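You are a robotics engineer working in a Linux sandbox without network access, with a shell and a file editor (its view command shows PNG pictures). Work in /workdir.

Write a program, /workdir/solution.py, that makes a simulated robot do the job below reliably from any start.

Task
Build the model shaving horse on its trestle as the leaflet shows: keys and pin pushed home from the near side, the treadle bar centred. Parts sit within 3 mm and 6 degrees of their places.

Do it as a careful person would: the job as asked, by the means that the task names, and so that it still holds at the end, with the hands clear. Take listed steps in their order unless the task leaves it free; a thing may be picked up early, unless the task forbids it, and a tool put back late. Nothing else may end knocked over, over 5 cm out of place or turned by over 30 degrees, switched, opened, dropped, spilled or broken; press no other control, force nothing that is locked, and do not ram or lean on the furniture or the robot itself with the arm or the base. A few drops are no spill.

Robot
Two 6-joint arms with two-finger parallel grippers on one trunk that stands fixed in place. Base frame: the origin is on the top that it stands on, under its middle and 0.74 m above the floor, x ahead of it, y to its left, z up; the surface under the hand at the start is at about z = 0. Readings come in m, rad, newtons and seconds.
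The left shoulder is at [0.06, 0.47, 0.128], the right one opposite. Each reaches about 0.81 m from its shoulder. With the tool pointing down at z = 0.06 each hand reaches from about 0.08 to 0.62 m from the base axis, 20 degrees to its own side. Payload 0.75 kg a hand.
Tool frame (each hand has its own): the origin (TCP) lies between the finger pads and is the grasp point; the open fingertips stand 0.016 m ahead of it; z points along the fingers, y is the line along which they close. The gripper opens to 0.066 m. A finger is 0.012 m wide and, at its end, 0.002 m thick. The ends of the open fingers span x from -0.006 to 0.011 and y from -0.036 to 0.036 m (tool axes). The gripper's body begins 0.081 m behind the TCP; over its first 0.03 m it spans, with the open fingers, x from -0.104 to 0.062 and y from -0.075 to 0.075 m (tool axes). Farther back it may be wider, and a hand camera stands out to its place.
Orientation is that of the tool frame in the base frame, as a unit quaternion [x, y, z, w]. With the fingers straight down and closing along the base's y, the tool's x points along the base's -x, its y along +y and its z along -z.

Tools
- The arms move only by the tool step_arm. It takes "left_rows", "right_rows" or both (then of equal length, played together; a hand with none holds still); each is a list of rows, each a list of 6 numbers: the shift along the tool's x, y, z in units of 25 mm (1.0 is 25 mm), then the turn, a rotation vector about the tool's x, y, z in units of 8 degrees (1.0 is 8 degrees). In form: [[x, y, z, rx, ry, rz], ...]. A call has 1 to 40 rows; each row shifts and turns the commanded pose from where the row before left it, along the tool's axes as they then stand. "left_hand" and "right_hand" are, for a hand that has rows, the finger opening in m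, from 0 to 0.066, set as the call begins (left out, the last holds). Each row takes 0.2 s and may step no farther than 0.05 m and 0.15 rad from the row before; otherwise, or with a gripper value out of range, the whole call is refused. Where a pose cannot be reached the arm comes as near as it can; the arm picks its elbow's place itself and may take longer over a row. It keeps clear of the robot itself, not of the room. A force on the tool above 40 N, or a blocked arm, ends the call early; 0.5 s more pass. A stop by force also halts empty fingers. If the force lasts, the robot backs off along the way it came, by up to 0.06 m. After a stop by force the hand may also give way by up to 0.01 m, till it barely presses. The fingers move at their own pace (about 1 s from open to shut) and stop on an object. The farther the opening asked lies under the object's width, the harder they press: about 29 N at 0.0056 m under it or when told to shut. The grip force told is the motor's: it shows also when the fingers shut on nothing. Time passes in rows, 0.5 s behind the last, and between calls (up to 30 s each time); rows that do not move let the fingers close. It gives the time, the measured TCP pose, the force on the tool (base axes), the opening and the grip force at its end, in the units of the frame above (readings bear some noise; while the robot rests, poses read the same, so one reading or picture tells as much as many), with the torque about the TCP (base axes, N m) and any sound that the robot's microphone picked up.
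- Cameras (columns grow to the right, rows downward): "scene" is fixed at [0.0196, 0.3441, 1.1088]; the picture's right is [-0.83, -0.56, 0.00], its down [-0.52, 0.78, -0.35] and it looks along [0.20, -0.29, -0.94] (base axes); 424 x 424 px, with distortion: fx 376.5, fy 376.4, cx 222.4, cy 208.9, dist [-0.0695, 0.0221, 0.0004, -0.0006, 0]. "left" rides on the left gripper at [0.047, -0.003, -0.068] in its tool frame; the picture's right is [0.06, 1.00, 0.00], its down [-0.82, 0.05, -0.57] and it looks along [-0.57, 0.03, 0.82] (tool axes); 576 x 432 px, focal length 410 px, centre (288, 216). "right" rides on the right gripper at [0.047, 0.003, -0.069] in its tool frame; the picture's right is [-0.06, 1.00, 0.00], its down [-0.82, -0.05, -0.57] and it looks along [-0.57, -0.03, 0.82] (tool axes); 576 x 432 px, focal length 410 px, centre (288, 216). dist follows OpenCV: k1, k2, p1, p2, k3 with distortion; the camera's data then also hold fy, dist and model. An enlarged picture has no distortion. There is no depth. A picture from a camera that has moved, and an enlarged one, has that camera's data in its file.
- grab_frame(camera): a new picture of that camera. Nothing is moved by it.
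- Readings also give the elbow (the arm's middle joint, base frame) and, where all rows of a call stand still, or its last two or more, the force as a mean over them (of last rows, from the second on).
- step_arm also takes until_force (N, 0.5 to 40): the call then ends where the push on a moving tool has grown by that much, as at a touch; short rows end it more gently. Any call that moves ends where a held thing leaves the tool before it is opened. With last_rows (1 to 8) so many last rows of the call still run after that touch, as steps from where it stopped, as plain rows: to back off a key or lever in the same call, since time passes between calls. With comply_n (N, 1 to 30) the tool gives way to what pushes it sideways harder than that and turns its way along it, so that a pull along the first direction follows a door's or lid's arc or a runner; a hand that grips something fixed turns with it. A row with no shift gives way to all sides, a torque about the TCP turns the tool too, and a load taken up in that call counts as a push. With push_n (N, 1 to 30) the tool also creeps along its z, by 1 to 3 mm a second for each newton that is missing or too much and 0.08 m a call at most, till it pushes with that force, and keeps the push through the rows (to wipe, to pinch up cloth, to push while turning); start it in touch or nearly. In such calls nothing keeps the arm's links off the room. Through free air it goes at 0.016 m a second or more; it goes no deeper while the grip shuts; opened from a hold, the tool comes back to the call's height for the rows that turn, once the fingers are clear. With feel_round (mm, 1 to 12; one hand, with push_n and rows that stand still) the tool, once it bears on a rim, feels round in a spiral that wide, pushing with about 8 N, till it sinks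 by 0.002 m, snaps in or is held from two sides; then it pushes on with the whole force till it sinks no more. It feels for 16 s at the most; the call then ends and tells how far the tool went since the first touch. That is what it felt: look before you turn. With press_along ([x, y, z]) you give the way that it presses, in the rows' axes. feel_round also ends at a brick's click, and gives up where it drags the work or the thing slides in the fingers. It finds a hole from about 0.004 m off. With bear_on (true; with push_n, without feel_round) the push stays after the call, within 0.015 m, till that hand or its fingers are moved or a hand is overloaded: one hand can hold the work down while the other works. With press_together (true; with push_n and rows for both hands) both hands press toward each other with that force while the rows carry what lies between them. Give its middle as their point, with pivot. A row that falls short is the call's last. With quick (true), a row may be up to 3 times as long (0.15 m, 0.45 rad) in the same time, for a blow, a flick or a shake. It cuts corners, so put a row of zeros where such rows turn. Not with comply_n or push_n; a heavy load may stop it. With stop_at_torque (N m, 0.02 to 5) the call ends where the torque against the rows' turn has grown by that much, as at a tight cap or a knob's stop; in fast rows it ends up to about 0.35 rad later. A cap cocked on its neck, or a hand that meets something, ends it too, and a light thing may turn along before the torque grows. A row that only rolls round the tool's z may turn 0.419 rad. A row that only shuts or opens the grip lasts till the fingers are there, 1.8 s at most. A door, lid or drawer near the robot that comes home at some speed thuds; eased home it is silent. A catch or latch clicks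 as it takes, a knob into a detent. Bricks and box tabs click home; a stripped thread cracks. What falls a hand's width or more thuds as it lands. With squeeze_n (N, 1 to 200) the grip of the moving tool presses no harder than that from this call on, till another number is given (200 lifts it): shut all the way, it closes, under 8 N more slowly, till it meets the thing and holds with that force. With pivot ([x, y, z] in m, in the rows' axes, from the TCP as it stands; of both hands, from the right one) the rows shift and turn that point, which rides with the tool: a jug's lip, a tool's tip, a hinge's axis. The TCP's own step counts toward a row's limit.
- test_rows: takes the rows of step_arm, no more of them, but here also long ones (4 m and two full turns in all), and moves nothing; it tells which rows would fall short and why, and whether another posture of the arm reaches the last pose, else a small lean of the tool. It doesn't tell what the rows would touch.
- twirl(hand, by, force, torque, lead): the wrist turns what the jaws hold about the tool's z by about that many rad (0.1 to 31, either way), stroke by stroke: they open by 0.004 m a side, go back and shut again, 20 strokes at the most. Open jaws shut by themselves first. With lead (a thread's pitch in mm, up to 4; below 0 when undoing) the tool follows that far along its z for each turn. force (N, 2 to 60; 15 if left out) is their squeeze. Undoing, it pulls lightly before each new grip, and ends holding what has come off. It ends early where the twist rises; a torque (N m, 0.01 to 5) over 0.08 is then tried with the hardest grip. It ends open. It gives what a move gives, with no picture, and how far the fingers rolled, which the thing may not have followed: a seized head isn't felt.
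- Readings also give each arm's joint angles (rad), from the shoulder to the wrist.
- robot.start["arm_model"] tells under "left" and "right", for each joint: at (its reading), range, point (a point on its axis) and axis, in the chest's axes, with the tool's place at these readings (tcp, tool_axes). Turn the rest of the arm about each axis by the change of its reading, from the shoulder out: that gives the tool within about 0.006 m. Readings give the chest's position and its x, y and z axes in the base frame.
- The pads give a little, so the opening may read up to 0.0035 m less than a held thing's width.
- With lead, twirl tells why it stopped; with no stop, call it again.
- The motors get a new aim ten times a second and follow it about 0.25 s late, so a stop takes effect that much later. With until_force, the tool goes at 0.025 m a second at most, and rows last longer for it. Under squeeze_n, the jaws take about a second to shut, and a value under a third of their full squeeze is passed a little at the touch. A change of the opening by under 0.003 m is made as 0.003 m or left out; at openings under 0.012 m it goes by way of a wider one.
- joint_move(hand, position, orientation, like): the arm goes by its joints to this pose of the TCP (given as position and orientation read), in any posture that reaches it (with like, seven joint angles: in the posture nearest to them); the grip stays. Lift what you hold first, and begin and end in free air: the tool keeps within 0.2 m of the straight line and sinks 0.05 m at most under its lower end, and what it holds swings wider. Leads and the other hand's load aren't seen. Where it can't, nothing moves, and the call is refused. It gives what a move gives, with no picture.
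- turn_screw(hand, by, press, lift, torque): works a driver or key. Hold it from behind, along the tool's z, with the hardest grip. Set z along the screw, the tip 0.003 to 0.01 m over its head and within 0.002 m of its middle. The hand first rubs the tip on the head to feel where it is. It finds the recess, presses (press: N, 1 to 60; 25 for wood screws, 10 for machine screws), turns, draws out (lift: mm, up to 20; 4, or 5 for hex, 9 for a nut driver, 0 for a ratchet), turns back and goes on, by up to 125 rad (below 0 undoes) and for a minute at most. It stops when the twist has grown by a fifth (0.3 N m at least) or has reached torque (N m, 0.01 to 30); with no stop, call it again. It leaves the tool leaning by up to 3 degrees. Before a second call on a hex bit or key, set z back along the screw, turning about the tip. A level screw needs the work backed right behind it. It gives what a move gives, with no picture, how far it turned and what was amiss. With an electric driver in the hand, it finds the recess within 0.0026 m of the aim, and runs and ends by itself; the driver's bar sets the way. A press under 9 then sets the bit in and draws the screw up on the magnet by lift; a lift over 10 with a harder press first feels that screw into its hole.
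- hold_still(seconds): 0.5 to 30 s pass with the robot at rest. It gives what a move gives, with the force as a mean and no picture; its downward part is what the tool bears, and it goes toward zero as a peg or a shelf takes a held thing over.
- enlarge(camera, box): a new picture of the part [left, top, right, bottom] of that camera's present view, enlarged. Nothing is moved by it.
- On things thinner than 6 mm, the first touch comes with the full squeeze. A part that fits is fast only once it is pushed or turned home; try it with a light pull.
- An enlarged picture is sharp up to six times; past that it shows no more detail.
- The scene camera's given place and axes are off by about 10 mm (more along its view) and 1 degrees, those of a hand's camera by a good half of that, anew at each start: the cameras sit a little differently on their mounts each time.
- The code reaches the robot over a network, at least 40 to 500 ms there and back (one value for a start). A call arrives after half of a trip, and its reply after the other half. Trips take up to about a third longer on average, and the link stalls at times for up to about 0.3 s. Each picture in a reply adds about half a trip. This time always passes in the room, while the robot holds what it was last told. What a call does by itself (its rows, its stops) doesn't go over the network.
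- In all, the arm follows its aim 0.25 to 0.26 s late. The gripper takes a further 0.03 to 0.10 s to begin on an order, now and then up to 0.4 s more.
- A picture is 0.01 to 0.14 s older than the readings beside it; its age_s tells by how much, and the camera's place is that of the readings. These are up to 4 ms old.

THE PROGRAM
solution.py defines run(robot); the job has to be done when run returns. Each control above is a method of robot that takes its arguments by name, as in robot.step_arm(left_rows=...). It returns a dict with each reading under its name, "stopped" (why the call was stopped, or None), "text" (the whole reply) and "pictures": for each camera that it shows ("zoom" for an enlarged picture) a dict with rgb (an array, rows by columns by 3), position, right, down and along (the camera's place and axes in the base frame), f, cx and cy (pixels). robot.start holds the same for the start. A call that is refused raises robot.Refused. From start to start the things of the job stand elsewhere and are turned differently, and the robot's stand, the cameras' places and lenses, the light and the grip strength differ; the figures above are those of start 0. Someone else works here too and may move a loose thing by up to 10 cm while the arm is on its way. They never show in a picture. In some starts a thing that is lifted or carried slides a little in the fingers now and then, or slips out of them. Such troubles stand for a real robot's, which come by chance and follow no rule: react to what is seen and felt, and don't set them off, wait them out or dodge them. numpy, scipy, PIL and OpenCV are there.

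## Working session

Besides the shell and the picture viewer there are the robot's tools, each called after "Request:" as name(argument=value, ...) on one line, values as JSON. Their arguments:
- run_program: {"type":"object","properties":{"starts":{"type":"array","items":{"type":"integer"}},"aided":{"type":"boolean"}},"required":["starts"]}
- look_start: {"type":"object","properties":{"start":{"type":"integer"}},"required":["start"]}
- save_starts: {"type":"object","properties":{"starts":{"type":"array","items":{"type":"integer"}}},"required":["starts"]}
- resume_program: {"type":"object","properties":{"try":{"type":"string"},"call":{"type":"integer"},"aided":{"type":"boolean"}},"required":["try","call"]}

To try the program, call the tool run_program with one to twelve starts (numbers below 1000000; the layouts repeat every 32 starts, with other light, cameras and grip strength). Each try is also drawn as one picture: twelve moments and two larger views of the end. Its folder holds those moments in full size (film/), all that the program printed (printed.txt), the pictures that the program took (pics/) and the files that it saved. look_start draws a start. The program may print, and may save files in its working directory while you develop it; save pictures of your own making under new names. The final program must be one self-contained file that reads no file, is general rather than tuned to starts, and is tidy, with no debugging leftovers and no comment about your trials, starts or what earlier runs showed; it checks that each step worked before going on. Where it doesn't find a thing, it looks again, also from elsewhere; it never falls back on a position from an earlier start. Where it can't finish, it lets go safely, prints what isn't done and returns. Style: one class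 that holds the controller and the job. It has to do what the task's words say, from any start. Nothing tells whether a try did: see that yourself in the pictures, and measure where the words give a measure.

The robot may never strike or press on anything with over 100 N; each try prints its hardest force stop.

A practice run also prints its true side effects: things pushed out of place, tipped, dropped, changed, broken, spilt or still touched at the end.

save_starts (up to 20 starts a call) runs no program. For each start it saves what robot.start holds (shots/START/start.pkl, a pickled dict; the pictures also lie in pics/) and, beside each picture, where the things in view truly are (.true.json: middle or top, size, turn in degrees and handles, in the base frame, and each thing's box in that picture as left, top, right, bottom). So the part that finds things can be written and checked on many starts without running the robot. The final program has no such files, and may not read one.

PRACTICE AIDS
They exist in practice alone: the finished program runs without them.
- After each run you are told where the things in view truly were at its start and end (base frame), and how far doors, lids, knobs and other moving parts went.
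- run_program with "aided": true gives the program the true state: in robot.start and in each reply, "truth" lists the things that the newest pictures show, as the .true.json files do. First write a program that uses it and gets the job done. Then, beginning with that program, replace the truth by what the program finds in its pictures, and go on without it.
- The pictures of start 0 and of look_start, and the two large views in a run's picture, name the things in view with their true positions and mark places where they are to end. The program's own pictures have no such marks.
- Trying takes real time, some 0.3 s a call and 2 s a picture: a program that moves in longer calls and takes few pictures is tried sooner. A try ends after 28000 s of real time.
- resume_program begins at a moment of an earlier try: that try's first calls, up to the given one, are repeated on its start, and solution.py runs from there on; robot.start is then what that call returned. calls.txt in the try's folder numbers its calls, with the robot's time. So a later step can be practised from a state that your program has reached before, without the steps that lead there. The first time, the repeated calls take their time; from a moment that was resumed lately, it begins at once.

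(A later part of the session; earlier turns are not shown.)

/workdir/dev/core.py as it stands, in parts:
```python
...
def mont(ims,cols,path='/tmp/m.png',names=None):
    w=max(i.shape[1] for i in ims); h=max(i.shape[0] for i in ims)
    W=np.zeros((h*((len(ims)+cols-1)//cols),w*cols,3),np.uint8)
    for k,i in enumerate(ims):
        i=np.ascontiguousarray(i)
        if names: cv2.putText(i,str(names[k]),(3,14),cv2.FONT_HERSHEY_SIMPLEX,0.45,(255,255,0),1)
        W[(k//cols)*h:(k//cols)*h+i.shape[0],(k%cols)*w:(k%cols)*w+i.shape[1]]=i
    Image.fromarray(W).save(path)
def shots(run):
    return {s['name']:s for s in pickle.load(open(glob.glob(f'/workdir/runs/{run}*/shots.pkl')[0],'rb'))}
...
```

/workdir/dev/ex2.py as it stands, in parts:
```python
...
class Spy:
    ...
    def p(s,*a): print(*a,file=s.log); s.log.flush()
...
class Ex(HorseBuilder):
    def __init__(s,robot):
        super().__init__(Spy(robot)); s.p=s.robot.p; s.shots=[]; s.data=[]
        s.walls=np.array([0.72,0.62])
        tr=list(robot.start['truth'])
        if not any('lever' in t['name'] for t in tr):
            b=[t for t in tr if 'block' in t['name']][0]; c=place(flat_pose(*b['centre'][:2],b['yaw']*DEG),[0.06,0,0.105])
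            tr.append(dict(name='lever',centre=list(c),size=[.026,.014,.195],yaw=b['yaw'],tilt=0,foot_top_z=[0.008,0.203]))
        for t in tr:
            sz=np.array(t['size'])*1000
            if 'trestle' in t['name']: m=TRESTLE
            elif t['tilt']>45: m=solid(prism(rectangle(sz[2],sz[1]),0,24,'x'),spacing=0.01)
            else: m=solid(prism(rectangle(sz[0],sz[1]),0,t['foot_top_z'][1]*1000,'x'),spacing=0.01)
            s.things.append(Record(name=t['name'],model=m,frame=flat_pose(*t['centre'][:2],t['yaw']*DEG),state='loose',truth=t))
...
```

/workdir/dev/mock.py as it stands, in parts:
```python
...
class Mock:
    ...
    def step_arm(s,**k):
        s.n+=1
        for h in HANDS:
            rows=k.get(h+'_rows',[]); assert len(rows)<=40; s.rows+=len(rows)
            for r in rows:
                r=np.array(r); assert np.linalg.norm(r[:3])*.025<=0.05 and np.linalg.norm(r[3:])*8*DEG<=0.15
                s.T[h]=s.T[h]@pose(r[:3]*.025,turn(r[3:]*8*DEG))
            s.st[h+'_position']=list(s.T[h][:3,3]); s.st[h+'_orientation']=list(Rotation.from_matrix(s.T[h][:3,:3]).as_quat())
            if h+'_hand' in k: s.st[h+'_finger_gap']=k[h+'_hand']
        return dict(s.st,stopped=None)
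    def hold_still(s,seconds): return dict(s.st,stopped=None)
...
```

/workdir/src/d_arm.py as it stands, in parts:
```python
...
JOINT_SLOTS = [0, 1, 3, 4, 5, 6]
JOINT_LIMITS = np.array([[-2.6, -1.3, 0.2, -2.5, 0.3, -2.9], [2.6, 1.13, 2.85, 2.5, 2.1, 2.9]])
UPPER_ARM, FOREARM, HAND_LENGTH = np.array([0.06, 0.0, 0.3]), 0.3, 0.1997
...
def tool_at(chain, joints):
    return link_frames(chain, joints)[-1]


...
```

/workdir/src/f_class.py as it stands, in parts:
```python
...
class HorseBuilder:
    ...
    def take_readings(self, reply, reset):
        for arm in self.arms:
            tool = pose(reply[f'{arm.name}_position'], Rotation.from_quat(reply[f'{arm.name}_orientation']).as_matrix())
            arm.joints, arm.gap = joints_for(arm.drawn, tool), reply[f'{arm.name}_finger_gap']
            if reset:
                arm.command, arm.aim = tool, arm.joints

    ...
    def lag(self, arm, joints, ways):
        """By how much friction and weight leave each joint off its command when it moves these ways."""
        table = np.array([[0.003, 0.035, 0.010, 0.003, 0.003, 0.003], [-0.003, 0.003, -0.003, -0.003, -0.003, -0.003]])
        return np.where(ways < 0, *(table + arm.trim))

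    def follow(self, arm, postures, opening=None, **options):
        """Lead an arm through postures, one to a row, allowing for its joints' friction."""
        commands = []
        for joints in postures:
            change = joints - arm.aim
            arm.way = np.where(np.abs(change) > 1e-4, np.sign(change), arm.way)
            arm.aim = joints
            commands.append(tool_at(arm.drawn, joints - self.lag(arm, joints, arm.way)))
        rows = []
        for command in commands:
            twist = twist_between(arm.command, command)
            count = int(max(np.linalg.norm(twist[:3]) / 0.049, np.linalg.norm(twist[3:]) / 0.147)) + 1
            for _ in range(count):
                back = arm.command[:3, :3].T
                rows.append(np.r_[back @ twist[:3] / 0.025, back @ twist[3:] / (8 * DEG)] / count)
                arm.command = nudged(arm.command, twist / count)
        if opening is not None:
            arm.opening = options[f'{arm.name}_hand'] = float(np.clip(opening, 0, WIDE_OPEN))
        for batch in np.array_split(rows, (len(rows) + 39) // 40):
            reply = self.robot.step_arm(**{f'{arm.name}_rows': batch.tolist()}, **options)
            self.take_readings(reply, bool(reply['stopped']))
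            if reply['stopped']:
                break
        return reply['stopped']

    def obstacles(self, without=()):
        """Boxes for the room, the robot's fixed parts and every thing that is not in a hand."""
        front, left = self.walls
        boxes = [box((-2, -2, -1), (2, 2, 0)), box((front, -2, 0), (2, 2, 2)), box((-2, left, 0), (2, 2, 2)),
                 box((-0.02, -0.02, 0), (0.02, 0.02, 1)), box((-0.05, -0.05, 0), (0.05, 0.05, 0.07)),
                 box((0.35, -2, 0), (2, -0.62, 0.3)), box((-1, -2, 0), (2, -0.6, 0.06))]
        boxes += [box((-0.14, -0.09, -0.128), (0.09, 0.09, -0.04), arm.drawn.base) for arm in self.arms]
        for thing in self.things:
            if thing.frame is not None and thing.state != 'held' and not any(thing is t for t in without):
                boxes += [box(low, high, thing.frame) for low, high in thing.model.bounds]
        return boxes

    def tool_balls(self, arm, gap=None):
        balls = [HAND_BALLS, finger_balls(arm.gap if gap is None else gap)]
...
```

Request:
run_program(starts=[3], aided=true)

```text
start 3: the program ran to its end; ended at 8 s after 13 calls; force stops 0; side effects: none; picture: runs/012_start3/film.png
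truly, at the start (base frame, m): model trestle middle [0.342, 0.025, 0.064], turned -84.0 degrees; cherry riser middle [0.474, 0.131, 0.045], turned 76.0 degrees; cherry riser middle [0.615, 0.489, 0.045], turned -120.0 degrees; slotted bridge middle [0.362, 0.381, 0.01], turned -96.0 degrees; walnut horse head middle [0.466, -0.236, 0.011], turned 19.0 degrees; brass pivot pin middle [0.346, -0.236, 0.016], turned -91.0 degrees; walnut treadle bar middle [0.348, -0.278, 0.016], turned -91.0 degrees; tapered walnut key middle [0.347, -0.32, 0.017], turned -91.0 degrees; tapered walnut key middle [0.187, -0.346, 0.005], turned 54.0 degrees; tapered walnut key middle [0.455, -0.497, 0.005], turned 89.0 degrees; cherry seat board middle [0.454, -0.371, 0.007], turned -137.0 degrees; green leather seat pad middle [0.232, 0.323, 0.008], turned -16.0 degrees; pin rest middle [0.347, -0.32, 0.007], turned -91.0 degrees; leaflet middle [0.637, -0.144, 0.133], turned -91.0 degrees; slotted block middle [0.447, 0.37, 0.012], turned -90.0 degrees
truly, at the end (base frame, m): model trestle middle [0.342, 0.025, 0.064], turned -84.0 degrees; cherry riser middle [0.474, 0.131, 0.045], turned 76.0 degrees; cherry riser middle [0.615, 0.489, 0.045], turned -120.0 degrees; slotted bridge middle [0.362, 0.381, 0.01], turned -96.0 degrees; maple lever middle [0.447, 0.31, 0.105], turned -90.0 degrees; walnut horse head middle [0.466, -0.236, 0.011], turned 19.0 degrees; brass pivot pin middle [0.346, -0.236, 0.016], turned -91.0 degrees; walnut treadle bar middle [0.348, -0.278, 0.016], turned -91.0 degrees; tapered walnut key middle [0.347, -0.32, 0.017], turned -91.0 degrees; tapered walnut key middle [0.187, -0.346, 0.005], turned 54.0 degrees; tapered walnut key middle [0.455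, -0.497, 0.005], turned 89.0 degrees; cherry seat board middle [0.454, -0.371, 0.007], turned -137.0 degrees; green leather seat pad middle [0.232, 0.323, 0.008], turned -16.0 degrees; pin rest middle [0.347, -0.32, 0.007], turned -91.0 degrees; slotted block middle [0.447, 0.37, 0.012], turned -90.0 degrees; paint carton middle [0.319, -0.655, 0.01], turned -86.0 degrees
```

```bash
cd /workdir && cut -c1-900 runs/012_start3/log.txt
```

```text
True
True
left [ 1.  -0.2  1.9  0.   1.4  0. ] 5 left hand would fall short: row 11, 12, 13, 14, 15, 16, 17, 18, 19, 20, 21, 22, 23, 24, 25, 26, 27 (row 11: the arm would meet the robot's body; short by 0.005 m and 0.017 rad; no clear posture reaches the last pose from here)
left [1.  0.2 1.5 0.  1.4 0. ] 5 left hand would fall short: row 11, 12, 13, 14, 15, 16, 17, 18, 19, 20, 21, 22, 23, 24, 25, 26, 27 (row 11: the arm would meet the robot's body; short by 0.007 m and 0.017 rad; no clear posture reaches the last pose from here)
left [ 1.  -0.1  1.2  0.   1.4  0. ] 5 left hand would fall short: row 11, 12, 13, 14, 15, 16, 17, 18, 19, 20, 21, 22, 23, 24, 25, 26, 27 (row 11: the arm would meet the robot's body; short by 0.009 m and 0.017 rad; no clear posture reaches the last pose from here; it does with the tool turned by [-0.471, -0.035, 0.209] rad about the base axes)
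left outward [ 0.3865 -0.1627  1.408  -0.      1.8963  0.0374] left hand would fall short: row 16, 17, 18, 19, 20, 21, 22, 23, 24, 25, 26, 27, 28, 29 (row 16: the arm would meet the robot's body; short by 0.028 m and 0.087 rad; no clear posture reaches the last pose from here)
right [ 1.  -0.2  1.9  0.   1.4  0. ] 5 right hand would fall short: row 11, 12, 13, 14, 15, 16, 17, 18, 19, 20, 21, 22, 23, 24, 25, 26, 27 (row 11: the arm would meet the robot's body; short by 0.005 m and 0.017 rad; no clear posture reaches the last pose from here)
right [1.  0.2 1.5 0.  1.4 0. ] 5 right hand would fall short: row 11, 12, 13, 14, 15, 16, 17, 18, 19, 20, 21, 22, 23, 24, 25, 26, 27 (row 11: the arm would meet the robot's body; short by 0.007 m and 0.017 rad; no clear posture reaches the last pose from here)
right [ 1.  -0.1  1.2  0.   1.4  0. ] 5 right hand would fall short: row 11, 12, 13, 14, 15, 16, 17, 18, 19, 20, 21, 22, 23, 24, 25, 26, 27 (row 11: the arm would meet the robot's body; short by 0.011 m and 0.017 rad; no clear posture reaches the last pose from here; it does with the tool turned by [0.471, -0.035, -0.209] rad about the base axes)
right outward [ 0.3865 -0.1627  1.408   0.      1.8963  0.0374] right hand would fall short: row 16, 17, 18, 19, 20, 21, 22, 23, 24, 25, 26, 27, 28, 29 (row 16: the arm would meet the robot's body; short by 0.029 m and 0.087 rad; no clear posture reaches the last pose from here)
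refused 1.45 it found no way there; nothing moved
refused 1.6 it found no way there; nothing moved
refused 1.75 it found no way there; nothing moved
{'left': {'at': [0.88087, 0.16354, 0.0, 1.31493, -0.00052, 1.67604, 0.88104], 'range': [[-3.05433, 3.05433], [-1.81514, 1.22173], [0.0, 0.0], [0.03491, 3.10669], [-3.05433, 3.05433], [-1.8326, 2.19911], [-3.05433, 3.05433]], 'point': [[0.06, 0.47, -0.048], [0.06, 0.47, 0.0], [0.06, 0.47, 0.0], [0.1285, 0.387, 0.2863], [0.2552, 0.2334, 0.3048], [0.3186, 0.1566, 0.314], [0.3178, 0.1577, 0.2093]], 'axis': [[0.0, 0.0, -1.0], [0.7712, 0.6365, 0.0], [0.0, 0.0, 0.0], [0.7712, 0.6365, 0.0], [-0.6338, 0.7679, -0.0923], [0.7712, 0.6366, 0.0005], [0.0078, -0.0102, 0.9999]], 'slides': [False, False, False, False, False, False, False], 'tcp': [0.3172, 0.1587, 0.1143], 'tool_axes': [[-1.0, -0.0012, 0.007], [-0.0011, 0.9999, 0.0102], [-0.007, 0.0102, -0.9999]]}, 'right': {'at': [0.91316, 0.35133, 0.0, 1.04528, 0.00157, 1.75685, 0.90949], 'range': [[-3.05433, 3.05433], [-1.81514, 1.22173], [0.0, 0.0], [
```

```bash
cd /workdir
python - <<'E'
s=open('/workdir/src/d_arm.py').read()
s=s.replace("[[-2.6, -1.3, 0.2, -2.5, 0.3, -2.9], [2.6, 1.13, 2.85, 2.5, 2.1, 2.9]]","[[-1.09, -1.3, 0.2, -2.5, 0.3, -2.9], [1.31, 1.13, 2.85, 2.5, 2.1, 2.9]]")
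open('/workdir/src/d_arm.py','w').write(s)
s=open('/workdir/src/f_class.py').read()
s=s.replace('''            if reply['stopped']:
                break
        return reply['stopped']
''','''            if reply['stopped']:
                return reply['stopped']
            if 'out of reach' in reply['text']:
                self.renew_command(arm)
                return 'out of reach'
        return None

    def renew_command(self, arm):
        """Command an arm to where it is, after a row fell short and left its command unknown."""
        arm.aim, arm.command = arm.joints, tool_at(arm.drawn, arm.joints - self.lag(arm, arm.joints, arm.way))
        try:
            self.take_readings(self.robot.joint_move(
                hand=arm.name, position=arm.command[:3, 3].tolist(),
                orientation=Rotation.from_matrix(arm.command[:3, :3]).as_quat().tolist()), False)
        except self.robot.Refused:
            pass
''')
open('/workdir/src/f_class.py','w').write(s)
s=open('/workdir/dev/ex2.py').read()
s=s.replace("            return r\n","            if 'out of reach' in r.get('text','') or 'leant' in r.get('text',''): s.p('SHORT',len(s.calls),[l for l in r['text'].split('\\n') if 'reach' in l or 'leant' in l])\n            return r\n").replace("[0.72,0.62]","[0.72,0.61]")
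open('/workdir/dev/ex2.py','w').write(s)
s=open('/workdir/dev/mock.py').read()
s=s.replace("stopped=None)","stopped=None,text='')")
open('/workdir/dev/mock.py','w').write(s)
E
cp runs/011_start3/solution.py solution.py
timeout 60 python - <<'E'
import json,numpy as np
for n in range(32):
    th={}
    for c in ('scene','left','right'):
        for t in json.load(open(f'/workdir/shots/{n}/pics/000_{c}.true.json'))['things']: th[t['name']+str(t['centre'])]=t
    t=[t for t in th.values() if 'trestle' in t['name']][0]; print(n,t['centre'][:2],t['yaw'],end=' | ')
E
```

```text
0 [0.34, 0.033] -94.0 | 1 [0.353, 0.033] -94.0 | 2 [0.367, 0.035] -90.0 | 3 [0.342, 0.025] -84.0 | 4 [0.352, 0.024] -99.0 | 5 [0.317, -0.015] -90.0 | 6 [0.402, 0.037] -90.0 | 7 [0.339, 0.032] -90.0 | 8 [0.319, 0.04] -90.0 | 9 [0.327, 0.025] -81.0 | 10 [0.357, 0.039] -92.0 | 11 [0.403, 0.052] -89.0 | 12 [0.361, 0.032] -90.0 | 13 [0.336, -0.009] -95.0 | 14 [0.386, -0.013] -87.0 | 15 [0.339, 0.026] -89.0 | 16 [0.241, 0.021] -89.0 | 17 [0.359, -0.027] -100.0 | 18 [0.37, 0.039] -88.0 | 19 [0.412, 0.046] -95.0 | 20 [0.276, -0.027] -91.0 | 21 [0.358, -0.024] -100.0 | 22 [0.359, 0.023] -88.0 | 23 [0.389, 0.025] -86.0 | 24 [0.29, 0.052] -93.0 | 25 [0.288, 0.026] 105.0 | 26 [0.363, -0.01] 81.0 | 27 [0.298, 0.024] -87.0 | 28 [0.321, -0.028] -89.0 | 29 [0.328, 0.026] -96.0 | 30 [0.309, -0.029] -88.0 | 31 [0.421, 0.038] 79.0 | 
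```

Request:
run_program(starts=[3,9], aided=true)

```text
start 3: the program ran to its end; ended at 874 s after 318 calls; force stops 0; side effects: none; picture: runs/013_start3/film.png
truly, at the start (base frame, m): model trestle middle [0.342, 0.025, 0.064], turned -84.0 degrees; cherry riser middle [0.474, 0.131, 0.045], turned 76.0 degrees; cherry riser middle [0.615, 0.489, 0.045], turned -120.0 degrees; slotted bridge middle [0.362, 0.381, 0.01], turned -96.0 degrees; walnut horse head middle [0.466, -0.236, 0.011], turned 19.0 degrees; brass pivot pin middle [0.346, -0.236, 0.016], turned -91.0 degrees; walnut treadle bar middle [0.348, -0.278, 0.016], turned -91.0 degrees; tapered walnut key middle [0.347, -0.32, 0.017], turned -91.0 degrees; tapered walnut key middle [0.187, -0.346, 0.005], turned 54.0 degrees; tapered walnut key middle [0.455, -0.497, 0.005], turned 89.0 degrees; cherry seat board middle [0.454, -0.371, 0.007], turned -137.0 degrees; green leather seat pad middle [0.232, 0.323, 0.008], turned -16.0 degrees; pin rest middle [0.347, -0.32, 0.007], turned -91.0 degrees; leaflet middle [0.637, -0.144, 0.133], turned -91.0 degrees; slotted block middle [0.447, 0.37, 0.012], turned -90.0 degrees
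truly, at the end (base frame, m): model trestle middle [0.342, 0.025, 0.064], turned -84.0 degrees; cherry riser middle [0.474, 0.131, 0.045], turned 76.0 degrees; cherry riser middle [0.615, 0.489, 0.045], turned -120.0 degrees; slotted bridge middle [0.362, 0.381, 0.01], turned -96.0 degrees; maple lever middle [0.447, 0.31, 0.105], turned -90.0 degrees; walnut horse head middle [0.466, -0.236, 0.011], turned 19.0 degrees; brass pivot pin middle [0.346, -0.236, 0.016], turned -91.0 degrees; walnut treadle bar middle [0.348, -0.278, 0.016], turned -91.0 degrees; tapered walnut key middle [0.347, -0.32, 0.017], turned -91.0 degrees; tapered walnut key middle [0.187, -0.346, 0.005], turned 54.0 degrees; tapered walnut key middle [0.455, -0.497, 0.005], turned 89.0 degrees; cherry seat board middle [0.454, -0.371, 0.007], turned -137.0 degrees; green leather seat pad middle [0.232, 0.323, 0.008], turned -16.0 degrees; pin rest middle [0.347, -0.32, 0.007], turned -91.0 degrees; slotted block middle [0.447, 0.37, 0.012], turned -90.0 degrees; paint carton middle [0.319, -0.655, 0.01], turned -86.0 degrees
truly, parts that move: tan card box inner wall turns from 90 (shut) to 0 (open) degrees: -0 at the start, -0 to -0 on the way, -0 at the end; tan card box wall top turns from 90 (shut) to 0 (open) degrees: -0 at the start, -0 to -0 on the way, -0 at the end; tan card box left front ear turns from 90 (shut) to 0 (open) degrees: -0 at the start, -0 to -0 on the way, -0 at the end; tan card box front wall turns from 90 (shut) to 0 (open) degrees: -0 at the start, -0 to -0 on the way, -0 at the end; tan card box right front ear turns from 90 (shut) to 0 (open) degrees: -0 at the start, -0 to -0 on the way, -0 at the end

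start 9: the program ran to its end; ended at 918 s after 319 calls; force stops 0; side effects: none; picture: runs/013_start9/film.png
truly, at the start (base frame, m): model trestle middle [0.327, 0.025, 0.064], turned -81.0 degrees; cherry riser middle [0.629, 0.429, 0.045], turned -128.0 degrees; cherry riser middle [0.539, 0.449, 0.045], turned -151.0 degrees; slotted bridge middle [0.312, 0.423, 0.01], turned -94.0 degrees; maple lever middle [0.454, 0.3, 0.105], turned -81.0 degrees; walnut horse head middle [0.513, 0.114, 0.011], turned 147.0 degrees; brass pivot pin middle [0.358, -0.251, 0.016], turned -92.0 degrees; walnut treadle bar middle [0.359, -0.294, 0.016], turned -92.0 degrees; tapered walnut key middle [0.216, -0.321, 0.005], turned -149.0 degrees; tapered walnut key middle [0.389, -0.426, 0.005], turned -164.0 degrees; tapered walnut key middle [0.243, -0.397, 0.005], turned 56.0 degrees; cherry seat board middle [0.477, -0.322, 0.007], turned 168.0 degrees; green leather seat pad middle [0.153, 0.305, 0.008], turned 5.0 degrees; pin rest middle [0.358, -0.336, 0.007], turned -92.0 degrees; slotted block middle [0.445, 0.359, 0.012], turned -81.0 degrees; leaflet middle [0.641, -0.179, 0.133], turned -87.0 degrees
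truly, at the end (base frame, m): model trestle middle [0.327, 0.025, 0.064], turned -81.0 degrees; cherry riser middle [0.629, 0.429, 0.045], turned -128.0 degrees; cherry riser middle [0.539, 0.449, 0.045], turned -151.0 degrees; slotted bridge middle [0.312, 0.423, 0.01], turned -94.0 degrees; maple lever middle [0.454, 0.3, 0.105], turned -81.0 degrees; walnut horse head middle [0.513, 0.114, 0.011], turned 147.0 degrees; brass pivot pin middle [0.358, -0.251, 0.016], turned -92.0 degrees; walnut treadle bar middle [0.359, -0.294, 0.016], turned -92.0 degrees; tapered walnut key middle [0.216, -0.321, 0.005], turned -149.0 degrees; tapered walnut key middle [0.389, -0.426, 0.005], turned -164.0 degrees; tapered walnut key middle [0.243, -0.397, 0.005], turned 56.0 degrees; cherry seat board middle [0.477, -0.322, 0.007], turned 168.0 degrees; green leather seat pad middle [0.153, 0.305, 0.008], turned 5.0 degrees; pin rest middle [0.358, -0.336, 0.007], turned -92.0 degrees; slotted block middle [0.445, 0.359, 0.012], turned -81.0 degrees; leaflet middle [0.641, -0.179, 0.133], turned -87.0 degrees
truly, parts that move: tan card box inner wall turns from 90 (shut) to 0 (open) degrees: -0 at the start, -0 to -0 on the way, -0 at the end; tan card box wall top turns from 90 (shut) to 0 (open) degrees: -0 at the start, -0 to -0 on the way, -0 at the end; tan card box left front ear turns from 90 (shut) to 0 (open) degrees: -0 at the start, -0 to -0 on the way, -0 at the end
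```

```bash
cd /workdir; grep -h "STOP\|SHORT" runs/013_start*/log.txt | cut -c1-250 | head -20; timeout 100 python -c "
import sys; sys.path.insert(0,'dev')
from core import *
S=shots('013_start3'); print(list(S))
ims=[S[f'leaf{i}{j}']['pic']['rgb'][::-1,::-1] for j in (2,1,0) for i in (3,2,1,0)]
mont([cv2.resize(i,None,fx=.8,fy=.8,interpolation=cv2.INTER_AREA) for i in ims],4)"
```

```text
SHORT 55 ["right hand out of reach, approached as far as the arm can: row 28 (row 28: the arm would meet the robot's body; short by 0.004 m and 0.017 rad)"]
SHORT 57 ["right hand out of reach, approached as far as the arm can: row 1 (row 1: the arm would meet the robot's body; short by 0.001 m and 0.052 rad)"]
SHORT 59 ["right hand out of reach, approached as far as the arm can: row 1 (row 1: the arm would meet the robot's body; short by 0.004 m and 0.087 rad)"]
SHORT 55 ["right hand out of reach, approached as far as the arm can: row 8 (row 8: the arm can't take that pose from this posture; short by 0.039 m and 0.087 rad)"]
SHORT 72 ["left hand out of reach, approached as far as the arm can: row 13 (row 13: the arm would meet the robot's body; short by 0.008 m and 0.035 rad)"]
SHORT 114 ['left hand out of reach, approached as far as the arm can: row 22 (row 22: the arm is stretched; short by 0.006 m and 0.017 rad)']
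SHORT 116 ["left hand out of reach, approached as far as the arm can: row 18 (row 18: the arm would meet the robot's body; short by 0.011 m and 0.07 rad)"]
SHORT 254 ["right hand out of reach, approached as far as the arm can: row 16 (row 16: the arm would meet the robot's body; short by 0.032 m and 0.052 rad)"]
['leaf', 'leaf00', 'leaf01', 'leaf02', 'leaf10', 'leaf11', 'leaf12', 'leaf20', 'leaf21', 'leaf22', 'leaf30', 'leaf31', 'leaf32', 'pin_0', 'pin_1', 'pin_2', 'pin_3', 'pin_4', 'bar_4', 'rest_0', 'rest_1', 'rest_2', 'rest_3', 'rest_4', 'key0_0', 'key0_1', 'key0_2', 'key0_3', 'key0_4', 'key1_1', 'key1_2', 'key1_3', 'key1_4', 'riser0_1', 'riser0_2', 'riser0_3', 'riser1_0', 'riser1_3', 'bridge_0', 'bridge_1', 'bridge_2', 'bridge_3', 'lever_0_0.035', 'lever_0_0.135', 'lever_0_0.18', 'lever_1_0.035', 'block_0', 'block_1', 'block_2', 'block_3', 'tres_0', 'tres_1', 'tres_2']
```

View /tmp/m.png

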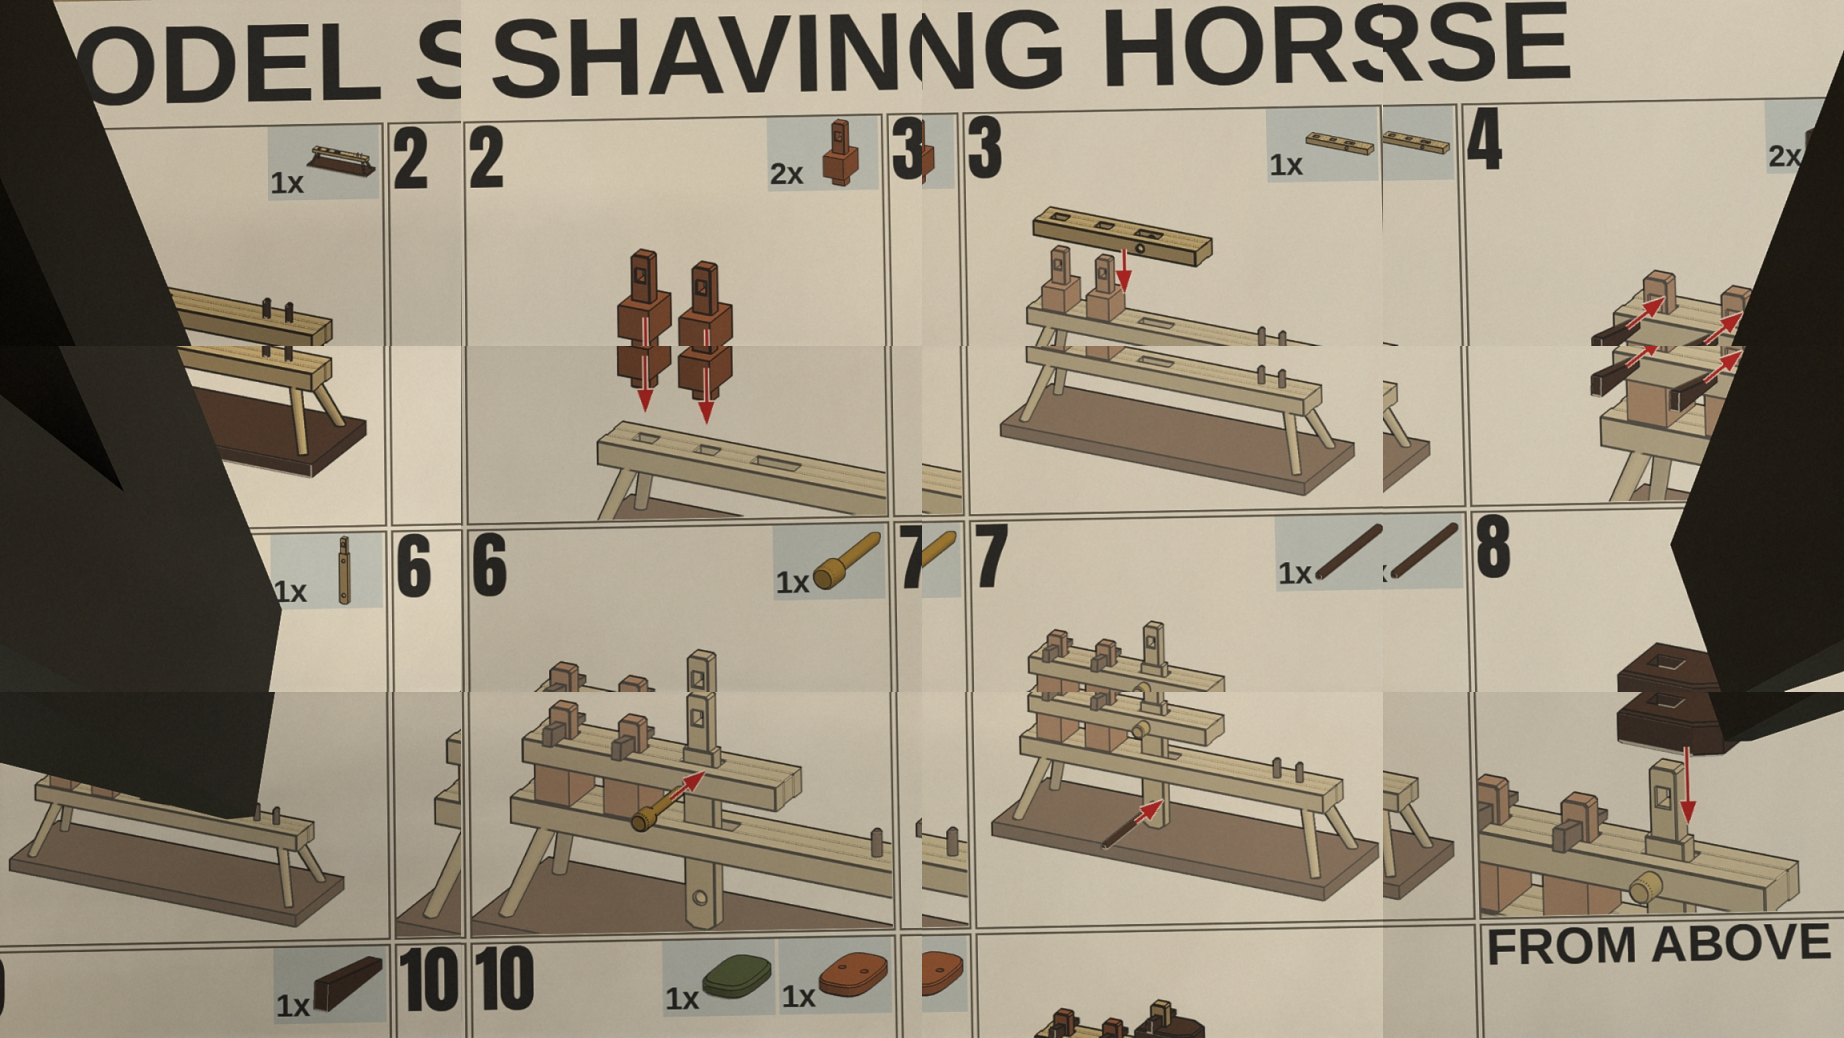

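```bash
cd /workdir && timeout 100 python -c "
import sys; sys.path.insert(0,'dev')
from core import *
S=shots('013_start3'); S9=shots('013_start9'); print(list(S9))
N=['riser0_1','riser0_2','riser0_3','riser1_0','bridge_0','bridge_1','lever_0_0.035','lever_0_0.135','lever_0_0.18']
ims=[(np.clip(S[n]['pic']['rgb']/255.,0,1)**0.7*255).astype(np.uint8)[::-1,::-1] for n in N]
mont(ims,3,names=N)
N=['pin_1','pin_2','pin_4','key0_1','key0_2','key1_2','rest_1','rest_4','block_0']
ims=[(np.clip(S[n]['pic']['rgb']/255.,0,1)**0.7*255).astype(np.uint8)[::-1,::-1] for n in N]
mont(ims,3,'/tmp/m2.png',names=N)"
```

```text
['leaf', 'leaf00', 'leaf01', 'leaf02', 'leaf10', 'leaf11', 'leaf12', 'leaf20', 'leaf21', 'leaf22', 'leaf30', 'leaf31', 'leaf32', 'pin_0', 'pin_1', 'pin_2', 'pin_3', 'pin_4', 'bar_4', 'rest_0', 'rest_1', 'rest_2', 'rest_3', 'rest_4', 'key0_0', 'key0_1', 'key0_2', 'key0_3', 'key0_4', 'key1_0', 'key1_1', 'key1_2', 'key1_3', 'key1_4', 'riser0_0', 'riser0_3', 'riser1_0', 'riser1_1', 'riser1_3', 'bridge_0', 'bridge_1', 'bridge_2', 'bridge_3', 'lever_0_0.035', 'lever_0_0.135', 'lever_0_0.18', 'lever_1_0.035', 'lever_1_0.135', 'lever_1_0.18', 'block_0', 'block_2', 'block_3', 'tres_0', 'tres_1', 'tres_2']
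```

View /tmp/m.png

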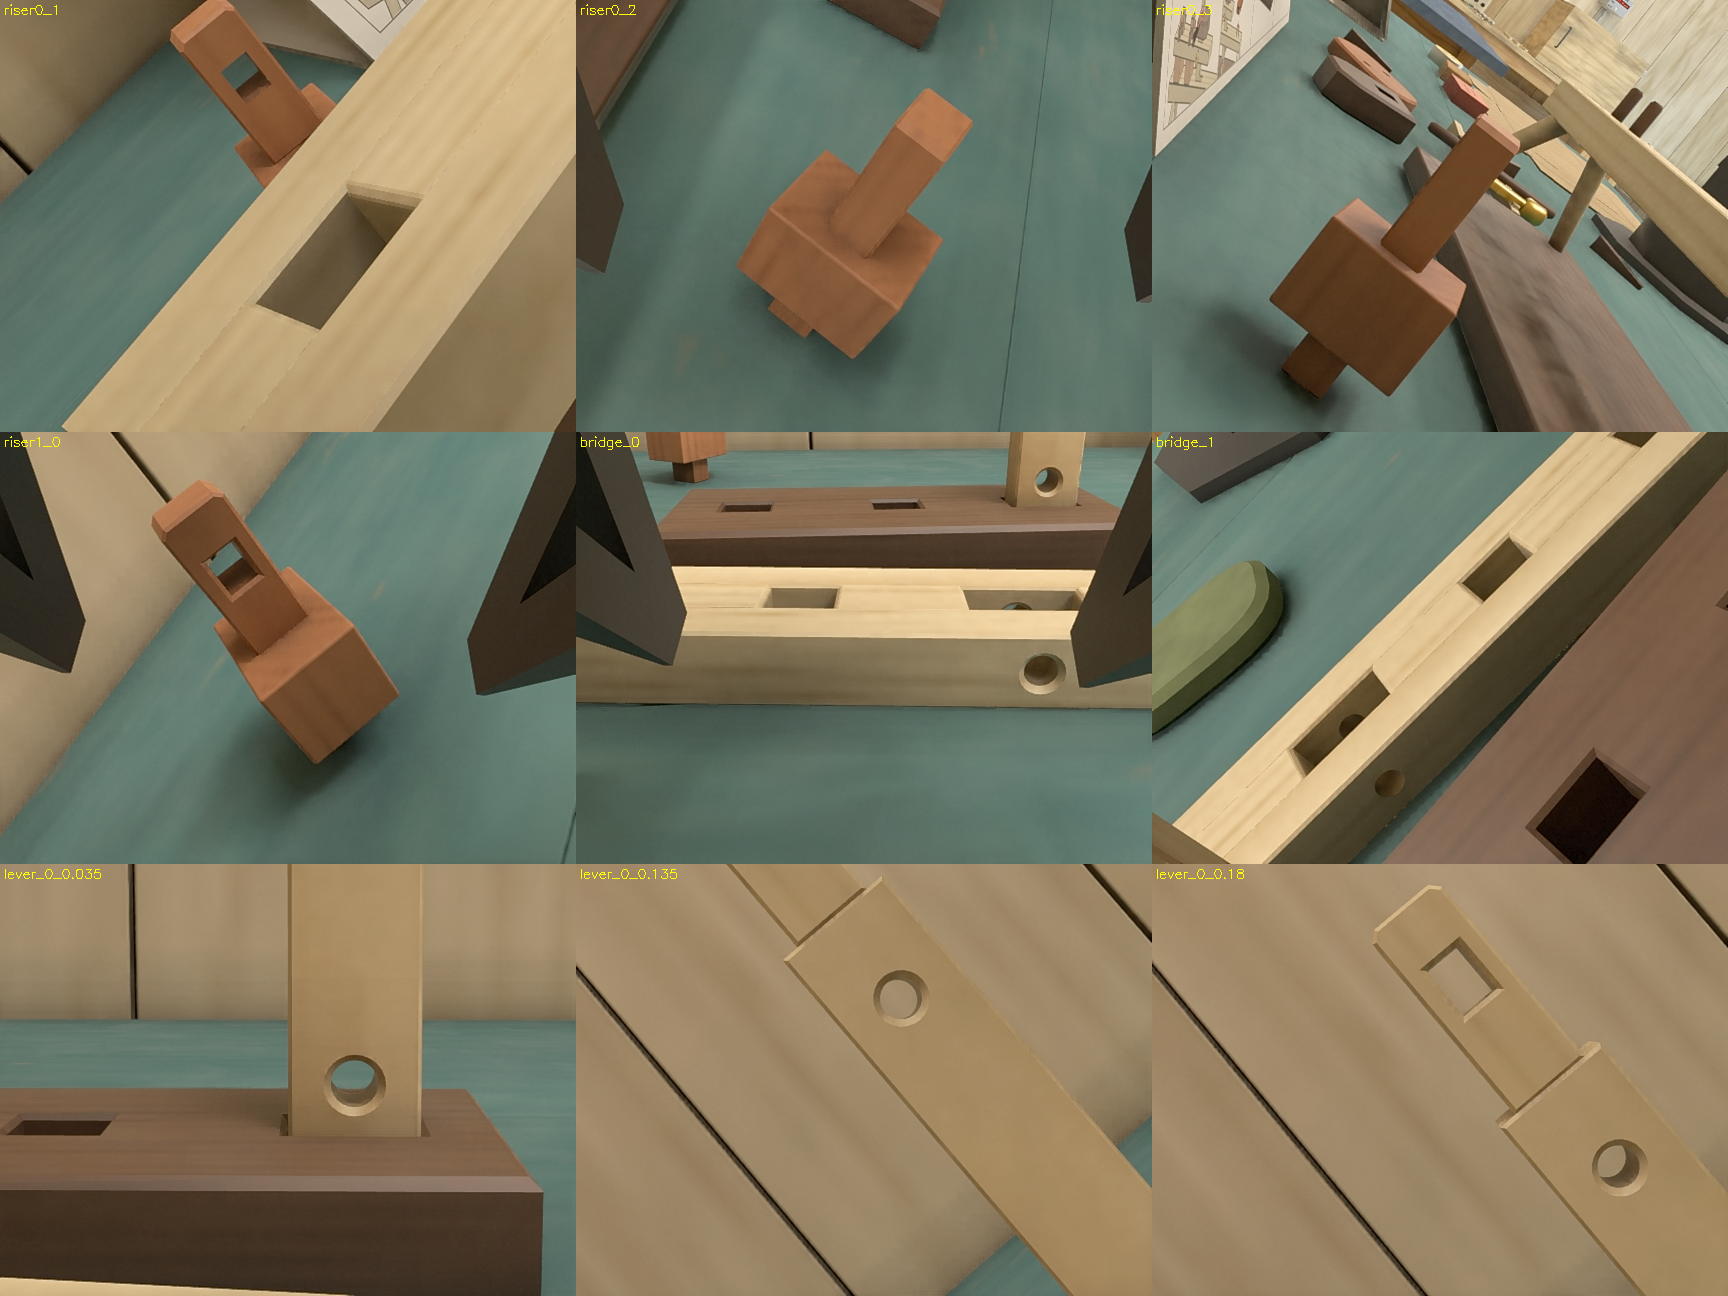

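View /tmp/m2.png

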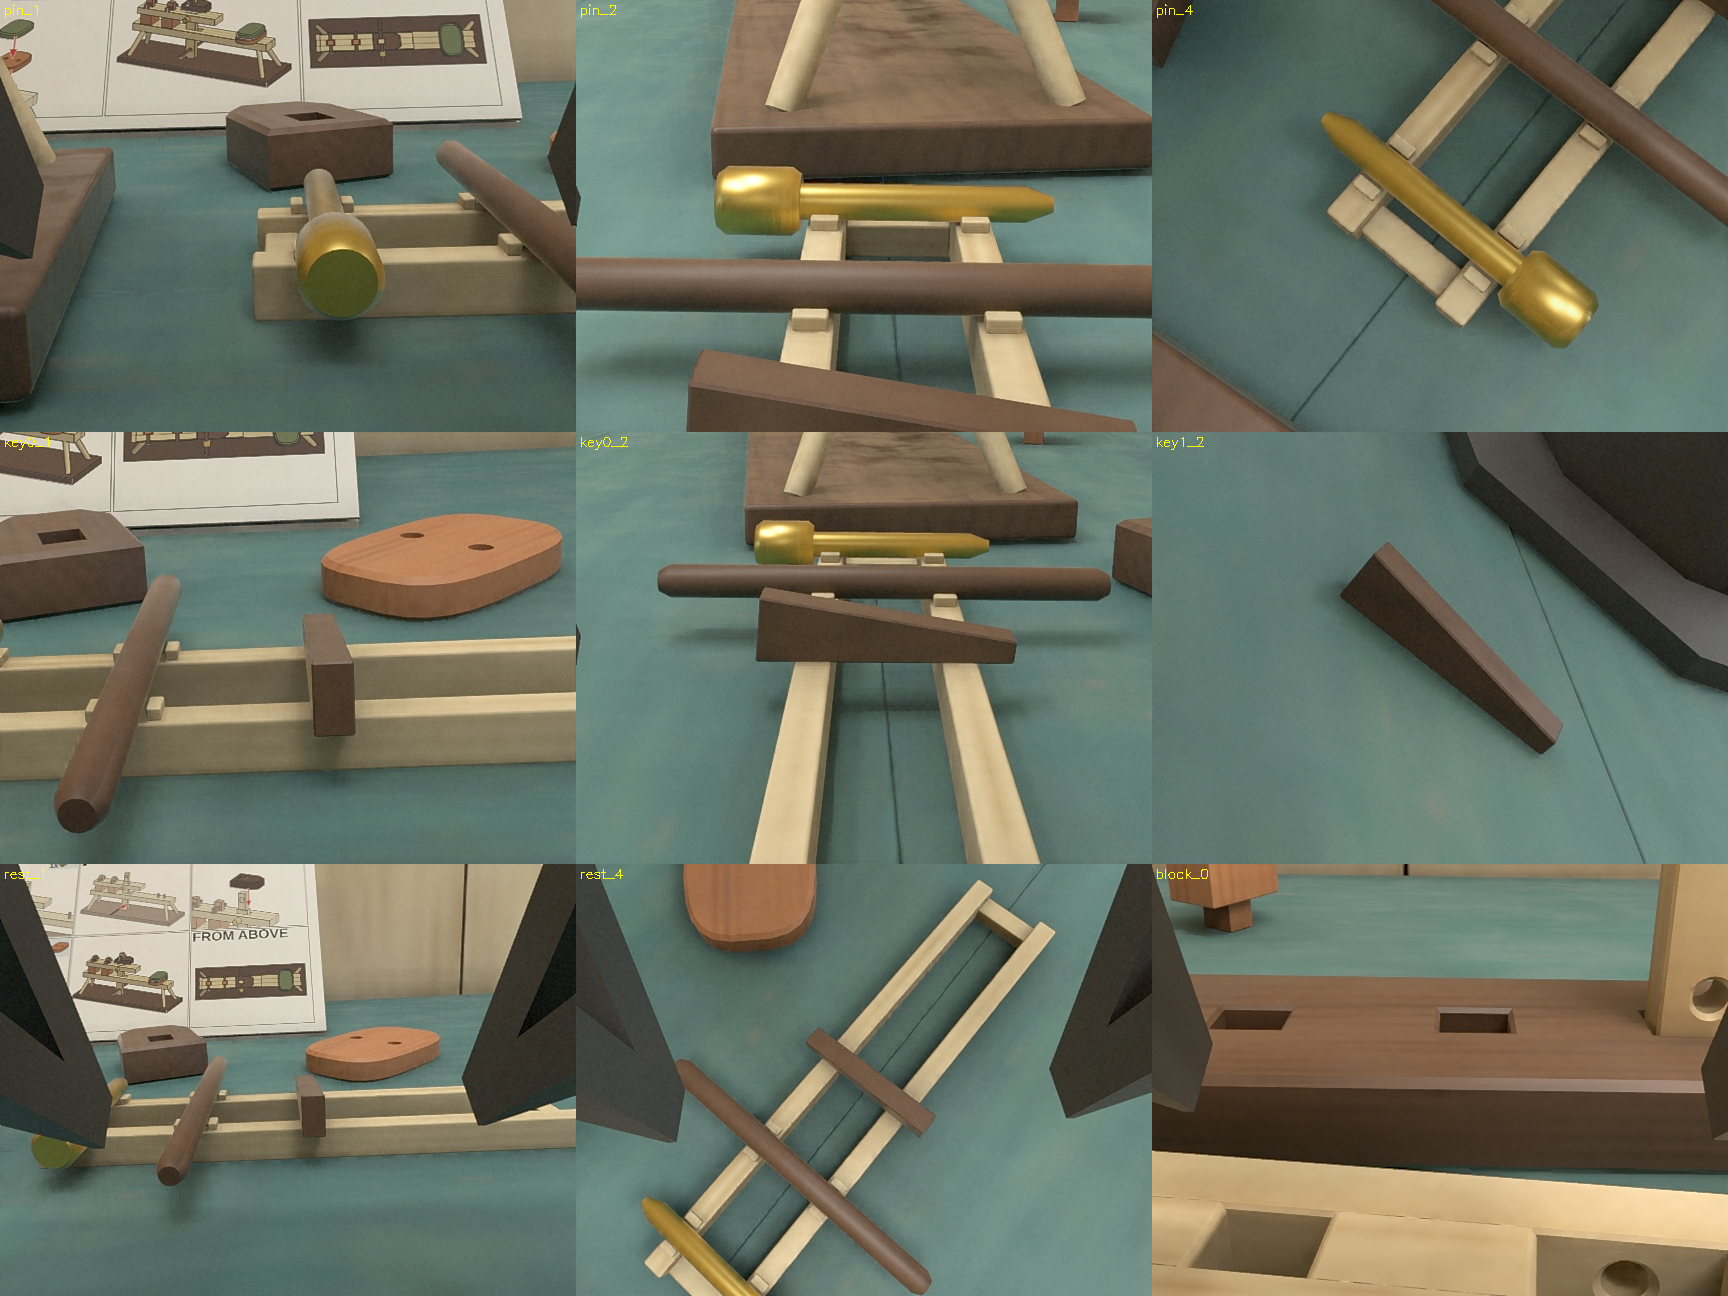

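```bash
cd /workdir && timeout 100 python -c "
import sys; sys.path.insert(0,'dev')
from core import *
S=shots('013_start9'); S3=shots('013_start3')
N=['riser0_0','riser1_0','riser1_1','lever_1_0.035','lever_1_0.135','lever_1_0.18','lever_0_0.18','tres_0','tres_2']
ims=[(np.clip(S[n]['pic']['rgb']/255.,0,1)**0.7*255).astype(np.uint8)[::-1,::-1] for n in N]
mont(ims,3,names=N)"
```

```text
(no output)
```

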